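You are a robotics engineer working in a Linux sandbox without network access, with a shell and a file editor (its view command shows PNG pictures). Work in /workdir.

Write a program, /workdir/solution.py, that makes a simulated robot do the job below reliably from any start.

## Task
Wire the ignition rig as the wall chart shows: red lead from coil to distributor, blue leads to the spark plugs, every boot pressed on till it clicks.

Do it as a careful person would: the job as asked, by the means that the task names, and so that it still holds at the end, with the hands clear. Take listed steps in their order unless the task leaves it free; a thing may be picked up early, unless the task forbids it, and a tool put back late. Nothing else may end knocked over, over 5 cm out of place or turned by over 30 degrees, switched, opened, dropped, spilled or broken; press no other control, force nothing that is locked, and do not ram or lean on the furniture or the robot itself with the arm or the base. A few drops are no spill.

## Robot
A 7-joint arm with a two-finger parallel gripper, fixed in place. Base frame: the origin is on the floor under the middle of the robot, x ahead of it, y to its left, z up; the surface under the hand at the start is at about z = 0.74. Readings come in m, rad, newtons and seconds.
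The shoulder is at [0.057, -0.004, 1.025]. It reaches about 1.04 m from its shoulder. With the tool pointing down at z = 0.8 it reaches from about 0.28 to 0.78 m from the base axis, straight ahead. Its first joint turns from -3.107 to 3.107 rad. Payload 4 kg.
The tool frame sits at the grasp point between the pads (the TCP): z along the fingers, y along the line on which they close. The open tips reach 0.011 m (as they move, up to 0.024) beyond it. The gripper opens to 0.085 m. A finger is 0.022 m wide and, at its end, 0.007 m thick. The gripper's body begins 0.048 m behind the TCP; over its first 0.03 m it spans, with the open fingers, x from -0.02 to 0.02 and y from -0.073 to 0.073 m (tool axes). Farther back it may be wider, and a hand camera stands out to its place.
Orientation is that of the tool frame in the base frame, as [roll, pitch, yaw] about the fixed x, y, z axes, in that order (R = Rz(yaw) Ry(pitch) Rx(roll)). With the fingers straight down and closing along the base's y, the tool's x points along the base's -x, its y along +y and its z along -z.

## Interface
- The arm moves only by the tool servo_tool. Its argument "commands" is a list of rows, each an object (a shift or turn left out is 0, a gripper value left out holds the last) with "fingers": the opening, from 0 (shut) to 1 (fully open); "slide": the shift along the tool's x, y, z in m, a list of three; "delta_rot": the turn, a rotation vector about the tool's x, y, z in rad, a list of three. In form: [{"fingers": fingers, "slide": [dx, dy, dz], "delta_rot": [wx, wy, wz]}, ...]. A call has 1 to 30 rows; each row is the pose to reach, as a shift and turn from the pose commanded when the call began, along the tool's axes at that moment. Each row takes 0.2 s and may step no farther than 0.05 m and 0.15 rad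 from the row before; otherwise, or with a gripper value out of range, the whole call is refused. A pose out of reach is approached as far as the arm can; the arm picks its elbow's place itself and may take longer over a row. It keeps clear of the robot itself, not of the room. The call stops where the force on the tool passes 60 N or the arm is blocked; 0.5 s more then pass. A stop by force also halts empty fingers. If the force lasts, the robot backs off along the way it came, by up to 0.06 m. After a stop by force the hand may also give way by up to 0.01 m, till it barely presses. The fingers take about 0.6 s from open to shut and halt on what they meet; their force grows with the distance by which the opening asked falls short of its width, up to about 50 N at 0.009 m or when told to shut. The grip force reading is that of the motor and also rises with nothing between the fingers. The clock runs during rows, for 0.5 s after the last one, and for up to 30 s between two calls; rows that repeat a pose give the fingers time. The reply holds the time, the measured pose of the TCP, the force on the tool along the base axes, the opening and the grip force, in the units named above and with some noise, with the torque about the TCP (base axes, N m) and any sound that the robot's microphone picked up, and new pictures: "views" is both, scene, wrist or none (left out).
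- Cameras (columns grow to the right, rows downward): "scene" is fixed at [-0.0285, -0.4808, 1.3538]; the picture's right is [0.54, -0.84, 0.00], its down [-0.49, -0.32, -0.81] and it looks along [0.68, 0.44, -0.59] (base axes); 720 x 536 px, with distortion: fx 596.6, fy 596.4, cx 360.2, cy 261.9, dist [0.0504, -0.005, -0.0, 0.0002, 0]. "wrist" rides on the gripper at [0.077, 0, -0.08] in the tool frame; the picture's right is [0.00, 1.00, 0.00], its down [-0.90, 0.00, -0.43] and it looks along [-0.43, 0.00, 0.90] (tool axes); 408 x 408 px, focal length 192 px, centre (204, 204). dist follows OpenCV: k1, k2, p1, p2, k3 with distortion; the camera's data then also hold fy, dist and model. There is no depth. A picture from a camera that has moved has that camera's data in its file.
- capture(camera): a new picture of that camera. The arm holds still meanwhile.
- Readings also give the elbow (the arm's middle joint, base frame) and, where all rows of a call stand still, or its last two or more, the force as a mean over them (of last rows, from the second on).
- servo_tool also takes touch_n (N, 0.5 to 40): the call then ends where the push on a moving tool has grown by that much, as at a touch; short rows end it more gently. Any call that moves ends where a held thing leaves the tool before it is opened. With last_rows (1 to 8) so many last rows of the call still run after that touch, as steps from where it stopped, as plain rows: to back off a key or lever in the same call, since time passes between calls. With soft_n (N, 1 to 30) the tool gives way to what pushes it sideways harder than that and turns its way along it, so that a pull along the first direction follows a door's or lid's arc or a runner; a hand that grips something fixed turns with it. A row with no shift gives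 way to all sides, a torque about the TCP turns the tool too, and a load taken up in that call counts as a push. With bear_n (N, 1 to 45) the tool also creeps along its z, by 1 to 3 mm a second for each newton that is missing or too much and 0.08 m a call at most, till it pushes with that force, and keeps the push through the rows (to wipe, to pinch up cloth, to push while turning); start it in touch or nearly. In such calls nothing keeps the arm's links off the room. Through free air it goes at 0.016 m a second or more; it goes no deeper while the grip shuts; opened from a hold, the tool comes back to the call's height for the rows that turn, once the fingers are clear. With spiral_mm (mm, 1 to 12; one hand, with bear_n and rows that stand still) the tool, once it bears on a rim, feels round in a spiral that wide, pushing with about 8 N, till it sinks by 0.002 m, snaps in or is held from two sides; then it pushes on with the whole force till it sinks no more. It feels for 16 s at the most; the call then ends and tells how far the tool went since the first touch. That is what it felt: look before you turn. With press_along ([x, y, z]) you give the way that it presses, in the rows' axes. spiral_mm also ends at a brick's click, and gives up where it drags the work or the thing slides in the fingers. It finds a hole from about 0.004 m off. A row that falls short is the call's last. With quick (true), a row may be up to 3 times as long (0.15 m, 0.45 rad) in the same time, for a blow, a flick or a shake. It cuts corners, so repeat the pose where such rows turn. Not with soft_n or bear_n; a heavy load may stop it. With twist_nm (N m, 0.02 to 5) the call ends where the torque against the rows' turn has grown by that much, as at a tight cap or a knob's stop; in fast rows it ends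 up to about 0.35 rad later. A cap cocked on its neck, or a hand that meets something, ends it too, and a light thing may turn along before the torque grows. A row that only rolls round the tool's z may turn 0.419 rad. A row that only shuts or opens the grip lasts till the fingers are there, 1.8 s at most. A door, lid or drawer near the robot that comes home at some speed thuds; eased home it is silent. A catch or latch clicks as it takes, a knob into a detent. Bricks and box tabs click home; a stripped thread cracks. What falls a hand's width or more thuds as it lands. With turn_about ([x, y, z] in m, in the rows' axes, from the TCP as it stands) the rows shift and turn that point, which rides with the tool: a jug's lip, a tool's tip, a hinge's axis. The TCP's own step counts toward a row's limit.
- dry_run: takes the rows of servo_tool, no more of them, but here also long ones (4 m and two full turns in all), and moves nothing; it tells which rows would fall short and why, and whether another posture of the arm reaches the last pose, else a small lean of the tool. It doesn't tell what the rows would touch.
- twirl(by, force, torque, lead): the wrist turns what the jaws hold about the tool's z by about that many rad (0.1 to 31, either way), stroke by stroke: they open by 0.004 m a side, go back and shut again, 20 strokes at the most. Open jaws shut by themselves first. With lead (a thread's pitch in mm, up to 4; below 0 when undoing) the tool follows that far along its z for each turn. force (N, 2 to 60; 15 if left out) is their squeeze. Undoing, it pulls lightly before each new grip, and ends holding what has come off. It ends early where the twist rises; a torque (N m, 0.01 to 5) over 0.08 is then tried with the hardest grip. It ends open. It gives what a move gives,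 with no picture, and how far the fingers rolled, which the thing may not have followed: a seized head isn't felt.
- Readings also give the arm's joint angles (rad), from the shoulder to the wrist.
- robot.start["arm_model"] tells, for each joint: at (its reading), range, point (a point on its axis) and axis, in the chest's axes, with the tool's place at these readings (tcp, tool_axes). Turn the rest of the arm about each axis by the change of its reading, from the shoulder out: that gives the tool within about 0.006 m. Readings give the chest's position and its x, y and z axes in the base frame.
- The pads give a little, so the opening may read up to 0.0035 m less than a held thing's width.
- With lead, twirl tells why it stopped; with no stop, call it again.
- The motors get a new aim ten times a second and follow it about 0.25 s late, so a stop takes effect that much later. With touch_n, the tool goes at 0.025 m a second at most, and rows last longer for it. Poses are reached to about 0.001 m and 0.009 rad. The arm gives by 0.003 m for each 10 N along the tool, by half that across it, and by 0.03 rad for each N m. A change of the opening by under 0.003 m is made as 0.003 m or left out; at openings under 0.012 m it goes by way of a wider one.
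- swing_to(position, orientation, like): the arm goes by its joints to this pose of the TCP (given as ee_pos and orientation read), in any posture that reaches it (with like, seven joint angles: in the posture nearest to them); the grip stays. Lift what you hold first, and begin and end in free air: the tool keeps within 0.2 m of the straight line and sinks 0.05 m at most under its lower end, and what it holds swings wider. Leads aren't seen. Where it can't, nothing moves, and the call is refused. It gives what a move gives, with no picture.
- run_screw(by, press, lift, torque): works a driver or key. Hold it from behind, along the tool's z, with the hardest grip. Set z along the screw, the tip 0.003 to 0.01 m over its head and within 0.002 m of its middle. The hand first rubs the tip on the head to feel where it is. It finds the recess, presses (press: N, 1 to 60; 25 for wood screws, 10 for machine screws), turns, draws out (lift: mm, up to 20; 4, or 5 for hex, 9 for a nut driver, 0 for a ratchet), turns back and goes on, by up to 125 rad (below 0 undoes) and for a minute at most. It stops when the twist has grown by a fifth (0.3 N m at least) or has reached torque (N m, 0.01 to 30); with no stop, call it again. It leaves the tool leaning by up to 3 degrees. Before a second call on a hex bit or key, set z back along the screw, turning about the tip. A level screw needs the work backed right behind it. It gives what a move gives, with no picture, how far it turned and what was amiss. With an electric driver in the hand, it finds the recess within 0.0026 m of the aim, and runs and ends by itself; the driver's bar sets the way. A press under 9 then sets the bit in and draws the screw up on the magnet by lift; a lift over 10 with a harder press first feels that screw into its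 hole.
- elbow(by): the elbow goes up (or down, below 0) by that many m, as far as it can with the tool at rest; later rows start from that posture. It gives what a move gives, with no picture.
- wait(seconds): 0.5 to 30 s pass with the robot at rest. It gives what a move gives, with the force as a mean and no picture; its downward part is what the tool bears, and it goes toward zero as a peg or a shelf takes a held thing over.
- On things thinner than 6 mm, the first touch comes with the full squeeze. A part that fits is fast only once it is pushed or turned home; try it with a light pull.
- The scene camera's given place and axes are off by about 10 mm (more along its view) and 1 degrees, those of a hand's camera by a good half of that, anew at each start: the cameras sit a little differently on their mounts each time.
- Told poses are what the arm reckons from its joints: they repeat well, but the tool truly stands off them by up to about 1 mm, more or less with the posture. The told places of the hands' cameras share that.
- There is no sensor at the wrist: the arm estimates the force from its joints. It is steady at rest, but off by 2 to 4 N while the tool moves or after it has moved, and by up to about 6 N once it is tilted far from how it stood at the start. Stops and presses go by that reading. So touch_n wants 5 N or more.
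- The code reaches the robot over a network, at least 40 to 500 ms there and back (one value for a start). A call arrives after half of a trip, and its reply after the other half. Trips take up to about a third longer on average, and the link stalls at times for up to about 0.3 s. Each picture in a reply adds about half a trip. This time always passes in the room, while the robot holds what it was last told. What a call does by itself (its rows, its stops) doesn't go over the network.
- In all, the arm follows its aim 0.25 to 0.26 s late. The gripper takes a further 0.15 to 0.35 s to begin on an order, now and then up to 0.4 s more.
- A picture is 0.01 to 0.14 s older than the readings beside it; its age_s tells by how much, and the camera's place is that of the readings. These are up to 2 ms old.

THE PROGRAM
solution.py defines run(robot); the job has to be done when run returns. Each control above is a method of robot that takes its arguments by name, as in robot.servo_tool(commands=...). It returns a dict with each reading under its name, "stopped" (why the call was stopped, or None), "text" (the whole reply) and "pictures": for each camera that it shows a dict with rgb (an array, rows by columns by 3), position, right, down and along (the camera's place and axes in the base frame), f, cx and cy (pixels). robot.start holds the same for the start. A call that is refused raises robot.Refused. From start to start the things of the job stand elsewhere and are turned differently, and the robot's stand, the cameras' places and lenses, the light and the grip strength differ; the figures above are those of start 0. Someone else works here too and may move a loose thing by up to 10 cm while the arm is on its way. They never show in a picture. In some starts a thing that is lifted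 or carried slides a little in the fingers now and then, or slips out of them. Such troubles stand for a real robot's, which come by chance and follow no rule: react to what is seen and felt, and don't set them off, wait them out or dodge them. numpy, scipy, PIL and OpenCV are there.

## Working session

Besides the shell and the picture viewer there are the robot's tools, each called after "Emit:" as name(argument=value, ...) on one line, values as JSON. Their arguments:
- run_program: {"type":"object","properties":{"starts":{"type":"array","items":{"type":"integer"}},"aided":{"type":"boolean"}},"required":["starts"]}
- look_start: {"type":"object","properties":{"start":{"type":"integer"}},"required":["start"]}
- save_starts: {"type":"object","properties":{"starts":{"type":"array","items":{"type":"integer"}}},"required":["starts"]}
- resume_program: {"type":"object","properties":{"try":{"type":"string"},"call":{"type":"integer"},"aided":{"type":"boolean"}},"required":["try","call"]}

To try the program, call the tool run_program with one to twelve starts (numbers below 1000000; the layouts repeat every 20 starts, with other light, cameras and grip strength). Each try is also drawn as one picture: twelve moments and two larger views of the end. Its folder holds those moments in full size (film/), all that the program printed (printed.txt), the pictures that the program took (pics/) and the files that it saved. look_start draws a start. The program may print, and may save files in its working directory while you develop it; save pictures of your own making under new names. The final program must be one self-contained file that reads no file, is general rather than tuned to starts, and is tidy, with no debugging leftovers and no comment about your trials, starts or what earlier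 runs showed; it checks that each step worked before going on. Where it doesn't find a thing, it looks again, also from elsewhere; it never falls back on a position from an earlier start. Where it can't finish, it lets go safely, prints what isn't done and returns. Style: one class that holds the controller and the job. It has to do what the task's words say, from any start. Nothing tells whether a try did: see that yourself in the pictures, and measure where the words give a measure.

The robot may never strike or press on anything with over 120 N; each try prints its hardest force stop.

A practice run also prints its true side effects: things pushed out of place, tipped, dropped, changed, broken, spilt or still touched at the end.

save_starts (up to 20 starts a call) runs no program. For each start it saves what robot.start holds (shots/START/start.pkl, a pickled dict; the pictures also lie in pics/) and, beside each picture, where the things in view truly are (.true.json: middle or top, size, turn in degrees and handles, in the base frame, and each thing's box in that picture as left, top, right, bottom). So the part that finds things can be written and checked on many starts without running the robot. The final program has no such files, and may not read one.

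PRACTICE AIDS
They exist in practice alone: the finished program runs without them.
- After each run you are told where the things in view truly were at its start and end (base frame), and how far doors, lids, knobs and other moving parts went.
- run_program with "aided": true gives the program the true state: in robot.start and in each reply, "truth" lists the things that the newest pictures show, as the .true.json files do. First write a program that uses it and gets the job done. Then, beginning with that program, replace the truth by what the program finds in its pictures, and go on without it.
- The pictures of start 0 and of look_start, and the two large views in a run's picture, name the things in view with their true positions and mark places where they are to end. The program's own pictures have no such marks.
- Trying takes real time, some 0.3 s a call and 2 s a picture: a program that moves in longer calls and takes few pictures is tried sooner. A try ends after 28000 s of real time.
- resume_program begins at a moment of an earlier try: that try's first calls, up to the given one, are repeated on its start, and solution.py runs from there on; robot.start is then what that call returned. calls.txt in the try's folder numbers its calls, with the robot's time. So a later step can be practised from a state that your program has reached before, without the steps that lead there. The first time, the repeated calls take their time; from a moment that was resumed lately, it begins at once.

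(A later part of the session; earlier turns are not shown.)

View /tmp/m.png

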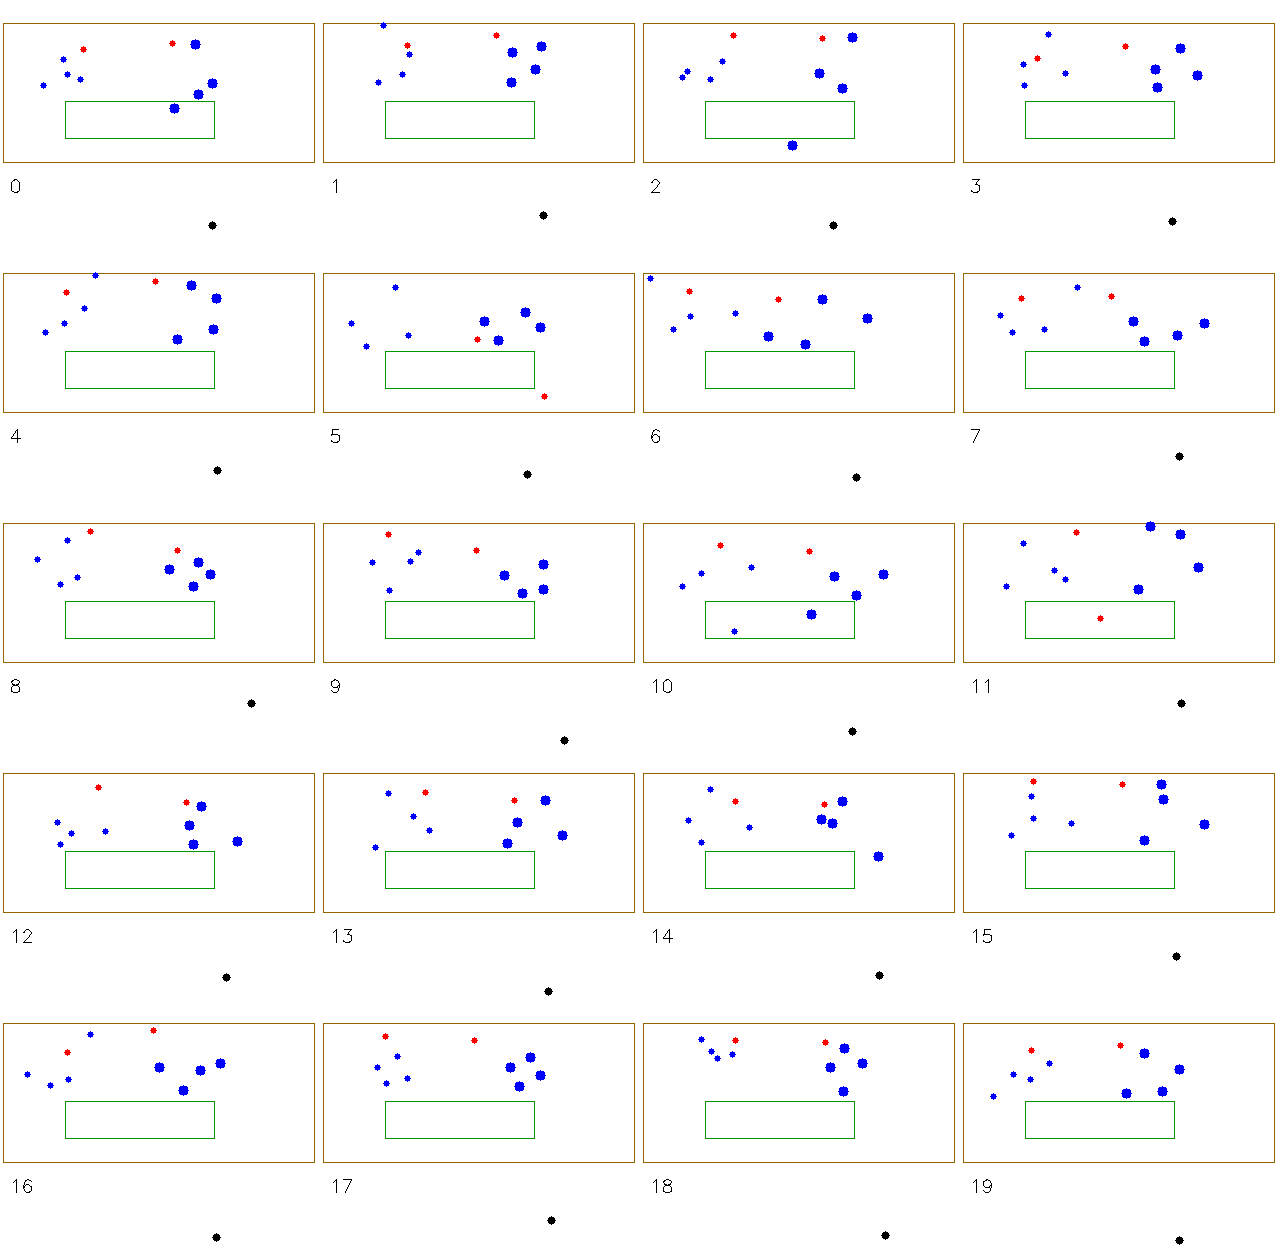

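```bash
cd /workdir && ls && wc -l src/* && cat src/a_head.py src/b_motion.py
```

```text
__pycache__
build.sh
dev
pics
runs
shots
solution.py
src
start0
  215 src/a_head.py
  258 src/b_motion.py
  218 src/c_calib.py
  256 src/d_leads.py
   41 src/debug.py
  321 src/e_handle.py
   95 src/z_job.py
   13 src/z_survey.py
 1417 total
"""Wire the ignition rig as the wall chart shows.

Work is done in the rig's frame: x runs along the board from the coil to plug 4, y points to the wall,
z is the height over the floor. A boot is given by its mouth and by its axis, which points out of the mouth.
"""
from types import SimpleNamespace as Record

import cv2
import numpy as np
from scipy.optimize import least_squares, linear_sum_assignment
from scipy.spatial import cKDTree
from scipy.spatial.transform import Rotation

UP = np.array([0.0, 0.0, 1.0])
RING = np.array([(np.cos(angle), np.sin(angle), 0.0) for angle in np.radians(np.arange(0, 360, 20))])

# The bench and the rig that is bolted to it.
BENCH_TOP, BENCH_END = 0.74, 0.59
CAP_X, COIL_X, TOWER = -0.067, -0.202, 0.0226
POSTS = {                                                   # the tops of the posts, numbered as on the chart
    "coil": (COIL_X, 0.0, 0.8495), "centre tower": (CAP_X, 0.0, 0.8495),
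    "tower 1": (CAP_X - TOWER, -TOWER, 0.8413), "tower 2": (CAP_X + TOWER, -TOWER, 0.8413),
    "tower 3": (CAP_X - TOWER, TOWER, 0.8413), "tower 4": (CAP_X + TOWER, TOWER, 0.8413),
    "plug 1": (0.048, 0.0, 0.8225), "plug 2": (0.103, 0.0, 0.8225),
    "plug 3": (0.158, 0.0, 0.8225), "plug 4": (0.213, 0.0, 0.8225),
}
POSTS = {name: np.array(top) for name, top in POSTS.items()}
BOLTS = np.array([(x, y, 0.7515) for x in (-0.243, 0.243) for y in (-0.052, 0.052)])
MARKS = np.vstack([BOLTS, [top for name, top in POSTS.items() if "plug" not in name]])
BOXES = [(-0.257, 0.257, 0.065, 0.748), (0.019, 0.242, 0.027, 0.782)]        # from x, to x, half depth, top
DRUMS = ([(CAP_X, 0.0, 0.043, 0.823), (COIL_X, 0.0, 0.026, 0.836)]           # x, y, radius, top
         + [(x, y, 0.006, z) for x, y, z in POSTS.values()]
         + [(x, y, 0.0105, z - (0.033 if "plug" in name else 0.014)) for name, (x, y, z) in POSTS.items()])

# The leads, in the order of work. Each goes on the first post named, then on the second.
WIRING = [("red", "coil", "centre tower"), ("blue", "tower 1", "plug 1"), ("blue", "tower 2", "plug 2"),
          ("blue", "tower 3", "plug 3"), ("blue", "tower 4", "plug 4")]
CORD_LENGTH = {"red": 0.287, "blue": 0.431}
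CORD_RADIUS, BOOT_RADIUS = 0.0035, 0.0095
SHORT, LONG = 0.028, 0.046
WOOD = np.array([1.0, 0.82, 0.59])                          # the bench's colour in white light

# The hand.
FULL_GAP, GRIP_GAP, PINCH_GAP, RELEASE_GAP = 0.085, 0.0178, 0.0058, 0.029
OPENINGS = [(0.036, 0.0), (0.028, 0.3)]                     # openings to take a boot with, and their risk
STAND_OFF = 0.05                                            # from this far the hand goes straight to a boot
PADS = 18                                                   # so many of the hand's spheres make up the pads
CAMERA = np.array([0.077, 0.0, -0.08])
CAMERA_AXES = np.array([[0.0, 1.0, 0.0], [-0.9027, 0.0, -0.4303], [-0.4303, 0.0, 0.9027]])
CLEAR_ROWS = 232                                            # picture rows that the fingers leave free
BARE_TOOL = Record(offset=np.zeros(3), axes=np.eye(3))
REST = np.array([0.43, 0.07, 1.12])                         # well clear of the rig and its leads


class Trouble(Exception):
    """A step that did not work out."""


def unit(v):
    v = np.asarray(v, float)
    return v / np.maximum(np.linalg.norm(v, axis=-1, keepdims=True), 1e-12)


def dot(a, b):
    return (a * b).sum(-1)


def wrap(angle):
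    return (angle + np.pi) % (2 * np.pi) - np.pi


def heading(angle):
    return np.stack([np.cos(angle), np.sin(angle), np.zeros_like(angle)], -1)


def turn(vector):
    """Rotation matrices of rotation vectors."""
    vector = np.asarray(vector, float)
    return Rotation.from_rotvec(vector.reshape(-1, 3)).as_matrix().reshape(vector.shape + (3,))


def turn_vector(matrix):
    return Rotation.from_matrix(matrix.reshape(-1, 3, 3)).as_rotvec().reshape(matrix.shape[:-1])


def transposed(matrix):
    return np.swapaxes(matrix, -1, -2)


def apply(matrix, vector):
    return (matrix @ np.asarray(vector)[..., None])[..., 0]


def frame(z, x):
    """Axes with this z, and with their x as near to the given one as can be."""
    z, x = np.broadcast_arrays(unit(z), x)
    x = unit(x - z * dot(x, z)[..., None])
    return np.stack([x, np.cross(z, x), z], -1)


def shortest_turn(a, b):
    """The rotation vector that takes direction a to direction b."""
    axis = np.cross(a, b)
    return unit(axis) * np.arctan2(np.linalg.norm(axis, axis=-1), dot(a, b))[..., None]


def to_state(position, axes):
    """A tool pose as six numbers that interpolate well: place, lean from straight down, twist."""
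    lean = shortest_turn(-UP, axes[..., 2])
    side = apply(turn(-lean), axes[..., 0])
    return np.concatenate([position, lean[..., :2], azimuth(side)[..., None]], -1)


def from_state(state):
    lean = np.concatenate([state[..., 3:5], np.zeros_like(state[..., :1])], -1)
    return state[..., :3], turn(lean) @ frame(-UP, heading(state[..., 5]))


def grid(*axes):
    return np.stack(np.meshgrid(*axes, indexing="ij"), -1).reshape(-1, len(axes))


def resample(points, spacing):
    run = np.r_[0, np.cumsum(np.linalg.norm(np.diff(points, axis=0), axis=1))]
    at = np.linspace(0, run[-1], max(2, int(round(run[-1] / spacing)) + 1))
    return np.stack([np.interp(at, run, column) for column in points.T], -1)


def sample(image, pixels):
    """Values of an image at pixel positions of any shape."""
    flat = np.asarray(pixels, np.float32).reshape(-1, 2)
    count = len(flat)
    flat = np.concatenate([flat, np.zeros((1024 - count % 1024, 2), np.float32)]).reshape(-1, 1024, 2)
    values = cv2.remap(image, flat, None, cv2.INTER_LINEAR, borderMode=cv2.BORDER_CONSTANT)
    return values.reshape(-1, *image.shape[2:])[:count].reshape(pixels.shape[:-1] + image.shape[2:])


def project(view, points):
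    """Pixels and depths of points in a view."""
    local = (points - view.position) @ view.axes.T
    depth = local[..., 2]
    pixels = local[..., :2] / np.maximum(depth, 1e-3)[..., None] * view.f + view.centre
    return np.where(depth[..., None] > 0.01, np.clip(pixels, -999, 9999), -999), depth


def hand_spheres(gap):
    """The hand as spheres in the tool's frame: x, y, z, radius. The pads come first."""
    tip, inner = finger_reach(gap), gap / 2
    finger = [(x, inner + 0.0035, tip - back, 0.0035) for x in (-0.008, 0.0, 0.008) for back in (0.003, 0.011, 0.02)]
    finger += [(x, inner + 0.0065, tip - 0.032, 0.0065) for x in (-0.006, 0.006)]
    finger += [(x, inner + 0.012, tip - 0.049, 0.011) for x in (-0.008, 0.008)]
    finger += [(0.0, 0.6 * inner + 0.028, -0.048, 0.016), (0.0, 0.3 * inner + 0.044, -0.072, 0.016)]
    both = [(x, side * y, z, radius) for x, y, z, radius in finger for side in (-1, 1)]
    body = [(0, 0, -0.068, 0.024), (0, -0.025, -0.088, 0.028), (0, 0.025, -0.088, 0.028), (0, 0, -0.118, 0.042),
            (-0.045, 0, -0.118, 0.025), (0.083, 0, -0.093, 0.024), (0.055, 0, -0.11, 0.014),
            (0.055, -0.025, -0.158, 0.026), (0.055, 0.025, -0.158, 0.026)]
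    return np.array(both + body + [(0, 0, -back, 0.048) for back in (0.16, 0.21, 0.26, 0.31)])


def holds(length):
    """Ways to hold a boot, as tool poses in a frame at its mouth: z along its axis, x towards the hand.

    A length of 0 stands for a point of a cord.
    """
    depths = (0.005, 0.0075, 0.011) if length else (0.002, 0.011)
    slant, side, depth = grid(np.radians([28, 34, 42, 50, 60, 70, 80, 90]), (1, -1), depths).T
    slant, side, depth = (column[(slant > 0.85) | (side > 0) & (length > 0)] for column in (slant, side, depth))
    sine, cosine, zero = np.sin(slant), np.cos(slant), np.zeros_like(slant)
    axes = frame(np.c_[-sine, zero, cosine], side[:, None] * np.c_[cosine, zero, sine])
    corner = np.c_[-depth, zero, -0.022 * sine - (0.012 if length == LONG else 0.001)]
    offsets = corner - apply(axes, np.c_[-0.011 * side, zero, zero + finger_reach(GRIP_GAP)])
    costs = 130 * (0.011 - depth) + (0.4 * abs(slant - 0.65) if length else 2 * cosine) + 0.2 * (side < 0)
    return Record(offset=offsets, axes=axes, cost=costs, depth=depth)


def held_pose(hold, mouth, axes):
    """The tool's pose for a boot's pose."""
    return mouth + apply(axes, hold.offset), axes @ hold.axes


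def arch(start, start_way, end, end_way, length):
    """The rough shape of a stiff cord that leaves its two ends in these directions."""
    t = np.linspace(0, 1, 40)[:, None]
    handles = np.linspace(0.02, 0.7 * length, 20)[:, None, None]
    curves = ((1 - t) ** 3 * start + 3 * (1 - t) ** 2 * t * (start + handles * start_way)
              + 3 * (1 - t) * t ** 2 * (end + handles * end_way) + t ** 3 * end)
    return curves[abs(np.linalg.norm(np.diff(curves, axis=1), axis=2).sum(1) - length).argmin()]


def azimuth(v):
    return np.arctan2(v[..., 1], v[..., 0])


def finger_reach(gap):
    """How far the fingertips stand beyond the tool's centre point."""
    return np.interp(gap, (0.0, 0.02, 0.04, 0.06, 0.085), (0.0243, 0.0236, 0.0216, 0.018, 0.011))


class IgnitionWirer:
    def __init__(self, robot):
        self.robot = robot
        self.random = np.random.default_rng(0)
        self.mount = np.zeros(6)                            # the hand camera's shift and turn on its mount
        self.front, self.wall = -0.12, 0.30                 # cautious limits until the bench has been measured
        self.bench_measured = False
        self.views = []
        self.cords, self.boots = [], []
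        self.guesses = []                                   # where a cord that has not been seen yet may be
        self.seated = []                                    # the posts that have their boot
        self.grip, self.clicked = None, False
        self.daring = 6.0                                   # the greatest risk at which a boot is taken
        self.reply = robot.start
        self.gap = self.reply["finger_gap"]
        self.set_frame(np.zeros(4))

    # ------------------------------------------------------------------ the arm

    def set_frame(self, place):
        """Work from now on in the frame of a rig at this x, y, height offset and yaw."""
        self.place = np.array(place, float)
        self.origin, self.rig_axes = self.place[:3], turn(self.place[3] * UP)
        start, model = self.robot.start, self.robot.start["arm_model"]
        chest = np.array(start["chest axes"]) @ self.rig_axes
        offset = (start["chest position"] - self.origin) @ self.rig_axes
        self.joint_zero, self.joint_range = np.array(model["at"]), np.array(model["range"])
        self.joint_points = np.array(model["point"]) @ chest + offset
        self.joint_axes = unit(np.array(model["axis"]) @ chest)
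        tool_axes = np.array(model["tool_axes"]) @ chest
        self.tool_zero = (np.array(model["tcp"]) @ chest + offset, frame(tool_axes[2], tool_axes[0]))
        self.shoulder = self.joint_points[1]
        self.read(self.reply)
        self.aim = (self.position, self.axes)

    def read(self, reply):
        self.reply = reply
        self.position = (np.array(reply["ee_pos"]) - self.origin) @ self.rig_axes
        self.axes = self.rig_axes.T @ Rotation.from_euler("xyz", reply["orientation"]).as_matrix()
        self.force = np.array(reply.get("mean force", reply["contact_force"])) @ self.rig_axes
        self.joints = np.array(reply["joint angles"])
        self.clicked |= "snap" in str(reply.get("heard"))

    def forward(self, joints):
        """The tool's poses, the joints' points and the joints' axes for many sets of joint angles."""
        axes, shift = np.eye(3)[None], np.zeros((len(joints), 3))
        points, directions = [], []
        for point, axis, angle in zip(self.joint_points, self.joint_axes, (joints - self.joint_zero).T):
            points.append(axes @ point + shift)
            axes = axes @ turn(angle[:, None] * axis)
            directions.append(axes @ axis)
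            shift = points[-1] - axes @ point
        return axes @ self.tool_zero[0] + shift, axes @ self.tool_zero[1], np.stack(points, 1), np.stack(directions, 1)

    def track(self, joints, position, axes, rounds=3):
        """Step the joints to the poses by the least motion, as the arm does. Gives joints, miss and elbow."""
        low, high = self.joint_range[:, 0] + 0.04, self.joint_range[:, 1] - 0.04
        low[3] = max(low[3], 0.25)
        for _ in range(rounds):
            at, turned, points, directions = self.forward(joints)
            miss = np.c_[position - at, 0.3 * turn_vector(axes @ transposed(turned))]
            jacobian = transposed(np.concatenate([np.cross(directions, at[:, None] - points), 0.3 * directions], -1))
            for _ in range(2):
                gram = jacobian @ transposed(jacobian) + 2e-4 * np.eye(6)
                step = (transposed(jacobian) @ np.linalg.solve(gram, miss[..., None]))[..., 0]
                jacobian = jacobian * ~(((joints + step < low) & (step < 0)) | ((joints + step > high) & (step > 0)))[:, None]
            step *= np.minimum(1, 0.35 / np.maximum(abs(step).max(1, keepdims=True), 1e-9))
            joints = np.clip(joints + step, low, high)
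        return joints, np.linalg.norm(miss, axis=1), points[:, 3]

    def posture(self, position, axes):
        """The arm at these poses with its elbow up: its strain (over 0 is too much), roll, elbow and forward lean."""
        upper = np.linalg.norm(self.joint_points[3] - self.shoulder)
        fore = np.linalg.norm(self.joint_points[5] - self.joint_points[3])
        along = axes[..., 2]
        wrist = position - np.linalg.norm(self.tool_zero[0] - self.joint_points[5]) * along
        span = np.linalg.norm(wrist - self.shoulder, axis=-1)
        line = frame(wrist - self.shoulder, UP)
        out = np.clip((span ** 2 + upper ** 2 - fore ** 2) / (2 * span), -upper, upper)
        elbow = self.shoulder + out[..., None] * line[..., 2] + np.sqrt(upper ** 2 - out ** 2)[..., None] * line[..., 0]
        forearm = unit(wrist - elbow)
        bend = shortest_turn(forearm, along)
        top = apply(turn(bend), np.cross(line[..., 1], forearm))
        roll = np.arctan2(dot(axes[..., 1], top), dot(axes[..., 0], top))
        flat = np.linalg.norm((position - self.shoulder)[..., :2], axis=-1)
        strain = np.max([(span - (upper + fore - 0.017)) * 10, (0.29 - span) * 10, (0.24 - flat) * 10,
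                         np.linalg.norm(bend, axis=-1) - 1.88, abs(roll) - 2.75], axis=0)
        lean = dot(unit(elbow - self.shoulder), unit(line[..., 2] * [1, 1, 0]))
        return Record(strain=strain, roll=roll, elbow=elbow, lean=lean)

    def servo(self, rows, **options):
        try:
            self.read(self.robot.servo_tool(commands=rows, **options))
        except self.robot.Refused as refusal:
            raise Trouble(f"a move was refused: {refusal}")
        return self.reply

    def follow(self, states, speed=0.04, gap=None, rest=0, **options):
        """Take the tool through these states, easing in and out. Tells whether it got to the last."""
        way = np.vstack([to_state(*self.aim), np.reshape(states, (-1, 6))])
        way[:, 5] = np.unwrap(way[:, 5])
        steps = np.diff(way, axis=0)
        rows_needed = np.maximum(np.linalg.norm(steps[:, :3], axis=1) / speed,
                                 (np.linalg.norm(steps[:, 3:5], axis=1) + abs(steps[:, 5])) / min(0.135, 4.5 * speed))
        run = np.r_[0, np.cumsum(rows_needed + 1e-9)]
        weights = np.ones(int(np.ceil(run[-1])) + (run[-1] > 1.5))
        weights[[0, -1]] = 0.5 if len(weights) > 2 else 1.0
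        at = np.r_[np.cumsum(weights) / weights.sum() * run[-1], [run[-1]] * rest]
        return self.run_rows(*from_state(np.stack([np.interp(at, run, column) for column in way.T], -1)), gap, **options)

    def run_rows(self, positions, axes, gap=None, **options):
        """Take the tool through these poses, one to a row. Tells whether it got to the last."""
        if gap is not None:
            self.gap = gap
        for chunk in np.array_split(np.arange(len(positions)), (len(positions) + 21) // 22):
            rows = [{"slide": ((positions[i] - self.aim[0]) @ self.aim[1]).tolist(),
                     "delta_rot": turn_vector(self.aim[1].T @ axes[i]).tolist()} for i in chunk]
            if gap is not None:
                rows[0]["fingers"] = gap / FULL_GAP
            self.servo(rows, **options)
            self.aim = (positions[chunk[-1]], axes[chunk[-1]])
            if self.reply["stopped"] or "out of reach" in self.reply["text"]:
                self.aim = (self.position, self.axes)
                return False
        return True

    def shift(self, offset, **options):
        return self.follow(to_state(self.aim[0] + offset, self.aim[1]), **options)

    def set_gap(self, gap):
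        self.gap = gap
        return self.servo([{"fingers": gap / FULL_GAP}])["finger_gap"]

    # ------------------------------------------------------------------ keeping clear

    def furniture_distance(self, points):
        x, y, z = points[..., 0], points[..., 1], points[..., 2]
        distance = np.minimum(z - BENCH_TOP, self.wall - y - 0.015 * np.clip((z - 0.78) / 0.03, 0, 1))
        near = (z < 0.93) & (abs(y) < 0.15) & (abs(x) < 0.34)
        x, y, z = x[near], y[near], z[near]
        outside = [(np.maximum(np.maximum(left - x, x - right), abs(y) - half), top) for left, right, half, top in BOXES]
        outside += [(np.hypot(x - cx, y - cy) - radius, top) for cx, cy, radius, top in DRUMS]
        gaps = [np.where((side > 0) & (z > top), np.hypot(side, z - top), np.maximum(side, z - top))
                for side, top in outside]
        distance[near] = np.minimum(distance[near], np.min(gaps, axis=0))
        return distance

    @staticmethod
    def cloud(parts):
        """A function that gives the distance of points from the nearest of these lines of points."""
        tree = cKDTree(np.vstack([np.full((1, 3), 9.0)] + list(parts)))
        return lambda points: np.minimum(tree.query(points, distance_upper_bound=0.12)[0], 0.12)

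    @staticmethod
    def boot_core(boot):
        return boot.mouth - np.linspace(0.005, boot.length - 0.009, 5)[:, None] * boot.axis

    def obstacles(self, boot=None, cord=None):
        """Distance functions for the seated boots, the loose boots and the cords, but for this boot or lead."""
        skipped = [boot] + (cord.boots if cord else [])
        loose = [other for other in self.boots if other.post is None and not any(other is own for own in skipped)]
        lines = [other.points for other in self.cords if other is not cord] + self.guesses
        return (self.cloud(self.boot_core(self.seated_boot(post)) for post in self.seated),
                self.cloud(self.boot_core(other) for other in loose),
                self.cloud(resample(line, 0.004) for line in lines))

    def clearances(self, position, axes, spheres, obstacles):
        """For each pose, and each sphere and the forearm: the gap to what is fixed, and to what gives way."""
        wrist = position - 0.31 * axes[..., 2]
        forearm = wrist[..., None, :] + np.array([[0.15], [0.3], [0.5]]) * (self.posture(position, axes).elbow - wrist)[..., None, :]
        centres = np.concatenate([position[..., None, :] + spheres[:, :3] @ transposed(axes), forearm], -2)
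        radii = np.r_[spheres[:, 3], [0.055] * 3]
        seated, loose, cords = obstacles
        hard = np.minimum(self.furniture_distance(centres), seated(centres) - BOOT_RADIUS)
        soft = np.minimum(loose(centres) - BOOT_RADIUS, cords(centres) - CORD_RADIUS)
        return hard - radii, soft - radii

    def plan_route(self, start, goals, spheres, obstacles, hold=BARE_TOOL, penalty=None):
        """Tool states on the best way found from the start to one of the goals, or None.

        Start and goals are states of the tool, or of the boot if a hold is given.
        """
        count = 80
        ways = np.zeros((count, 4, 6))
        ways[:, 0], ways[:, 3] = start, goals[np.arange(count) % len(goals)]
        boldness = np.clip(np.linspace(-0.05, 1, count), 0, 1)[:, None]
        shares = np.sort(self.random.uniform(-0.3, 1.3, (count, 2, 2)), axis=1).clip(0, 1)
        ways[:, 1:3] = start + np.repeat(shares, 3, axis=2) * (ways[:, 3:] - start)
        ways[:, 1:3, 2] += boldness * self.random.uniform(0.0, 0.35, (count, 1))
        ways[:, 1:3, :2] += boldness[..., None] * self.random.normal(0, 0.07, (count, 2, 2))
        outward = unit((ways[:, 1:3, :3] - self.shoulder) * [1, 1, 0])
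        ways[:, 1:3, 3:5] += (boldness * self.random.uniform(-0.2, 0.7, (count, 2)))[..., None] * outward[..., 1::-1] * [1, -1]
        for spread in (1.0, 0.6, 0.4, 0.0):
            states, cost, risk = self.rate_ways(ways, spheres, obstacles, hold)
            if penalty:
                risk = risk + penalty(states)
            order = np.argsort(cost + risk)
            if risk[order[0]] < 0.05 or not spread:
                break
            ways = np.tile(ways[order[:8]], (count // 8, 1, 1))
            ways[8:, 1:3] += spread * self.random.normal(0, [0.035, 0.035, 0.035, 0.15, 0.15, 0.25], (count - 8, 2, 6))
        self.note("   route", round(cost[order[0]], 2), round(risk[order[0]], 2), spread, self.joints.round(1), self.predicted[order[0]].round(1), "top", states[order[0], :, 2].max().round(2))
        if risk[order[0]] > 50:
            return None
        return to_state(*held_pose(hold, *from_state(states[order[0]])))

    def rate_ways(self, ways, spheres, obstacles, hold):
        """Closely spaced states along each way, its effort, and its risk, which is over 100 if it cannot be gone."""
        legs = np.diff(ways, axis=1)
        lengths = np.linalg.norm(legs[..., :3], axis=-1) + 0.2 * np.linalg.norm(legs[..., 3:], axis=-1) + 1e-6
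        run = np.c_[np.zeros(len(ways)), np.cumsum(lengths, axis=1)]
        steps = np.linspace(0, 1, int(np.clip(np.median(run[:, -1]) / 0.02, 12, 60)))
        states = transposed(np.array([[np.interp(steps * r[-1], r, column) for column in way.T] for r, way in zip(run, ways)]))
        position, axes = held_pose(hold, *from_state(states))

        hard, soft = self.clearances(position, axes, spheres, obstacles)
        ends = np.minimum(hard[:, :1], hard[:, -1:])
        fault = np.clip(np.minimum(ends - 0.002, 0.008) - hard, 0, None).max((1, 2))
        closeness = 200 * np.clip(np.minimum(ends, 0.03) - hard, 0, None).max(-1)
        closeness += 400 * np.clip(np.clip(np.minimum(soft[:, :1], soft[:, -1:]), 0.006, 0.022) - soft, 0, None).max(-1)
        joints, upright = np.tile(self.joints, (len(ways), 1)), 0.0
        for step in range(1, len(steps)):
            joints, miss, elbow = self.track(joints, position[:, step], axes[:, step])
            fault = np.max([fault, miss - 0.012, 0.1 - self.furniture_distance(elbow)], axis=0)
            upright = np.maximum(upright, 0.35 - abs(joints[:, 1]))
        wound = abs(joints[:, 4] + joints[:, 6] - self.posture(position[:, -1], axes[:, -1]).roll) > np.pi
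        fault = np.max([fault, self.track(joints, position[:, -1], axes[:, -1])[1] - 0.002, 0.01 * wound], axis=0)
        awkward = np.clip(abs(joints[:, [2, 4, 6]]) - [0.8, 1.7, 2.6], 0, None) @ [0.6, 1.5, 1.5] + 1.5 * upright
        effort = run[:, -1] + ways[..., 2].max(1) + awkward
        self.predicted = joints
        return states, effort, closeness.mean(1) * run[:, -1] + (fault > 0) * (100 + 1000 * fault)

    def raise_elbow(self):
        """Bring the elbow back over the line from the shoulder to the wrist."""
        if abs(self.joints[2]) > 0.55 and self.joints[1] > 0 and self.posture(self.position, self.axes).lean > 0.2:
            try:
                self.read(self.robot.elbow(by=0.3))
            except self.robot.Refused:
                pass

    def go_to_rest(self):
        """Take the hand away from the rig and swing the arm into its plain posture."""
        axes = frame(-UP, REST - self.shoulder)
        try:
            self.travel(REST, axes)
        except Trouble:
            self.shift(max(REST[2] - self.position[2], 0.0) * UP, speed=0.03)
        like = [float(azimuth(self.rig_axes @ (REST - self.shoulder))), 0.4, 0.0, 1.1, 0.0, 1.6, 0.0]
        if abs(self.joints - like)[[2, 4, 6]].max() > 1.0:
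            try:
                self.read(self.robot.swing_to(position=(self.origin + self.rig_axes @ REST).tolist(), like=like,
                                              orientation=Rotation.from_matrix(self.rig_axes @ axes).as_euler("xyz").tolist()))
            except self.robot.Refused as refusal:
                self.note("SWING REFUSED", refusal)
            self.note("swung", self.joints.round(1))
            self.aim = (self.position, self.axes)

    def unwind(self):
        if abs(self.joints[2]) > 1.25 or abs(self.joints[4]) > 2.0 or abs(self.joints[4] + self.joints[6]) > 3.4:
            self.note("UNWIND", self.joints.round(1))
            self.go_to_rest()

    def travel(self, position, axes, gap=None, rest=0):
        """Take the empty hand to this pose."""
        spheres = hand_spheres(max(self.gap, gap or 0))
        for _ in range(2):
            start, goals = to_state(*self.aim), np.tile(to_state(position, axes), (2, 1))
            twist = wrap(goals[0, 5] - start[5])
            goals[:, 5] = start[5] + twist - [0, np.copysign(2 * np.pi, twist)]
            route = self.plan_route(start, goals, spheres, self.obstacles())
            arrived = route is not None and self.follow(route, speed=0.048, gap=gap, rest=rest)
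            self.raise_elbow()
            if arrived:
                return
        raise Trouble("no way to a pose")
```

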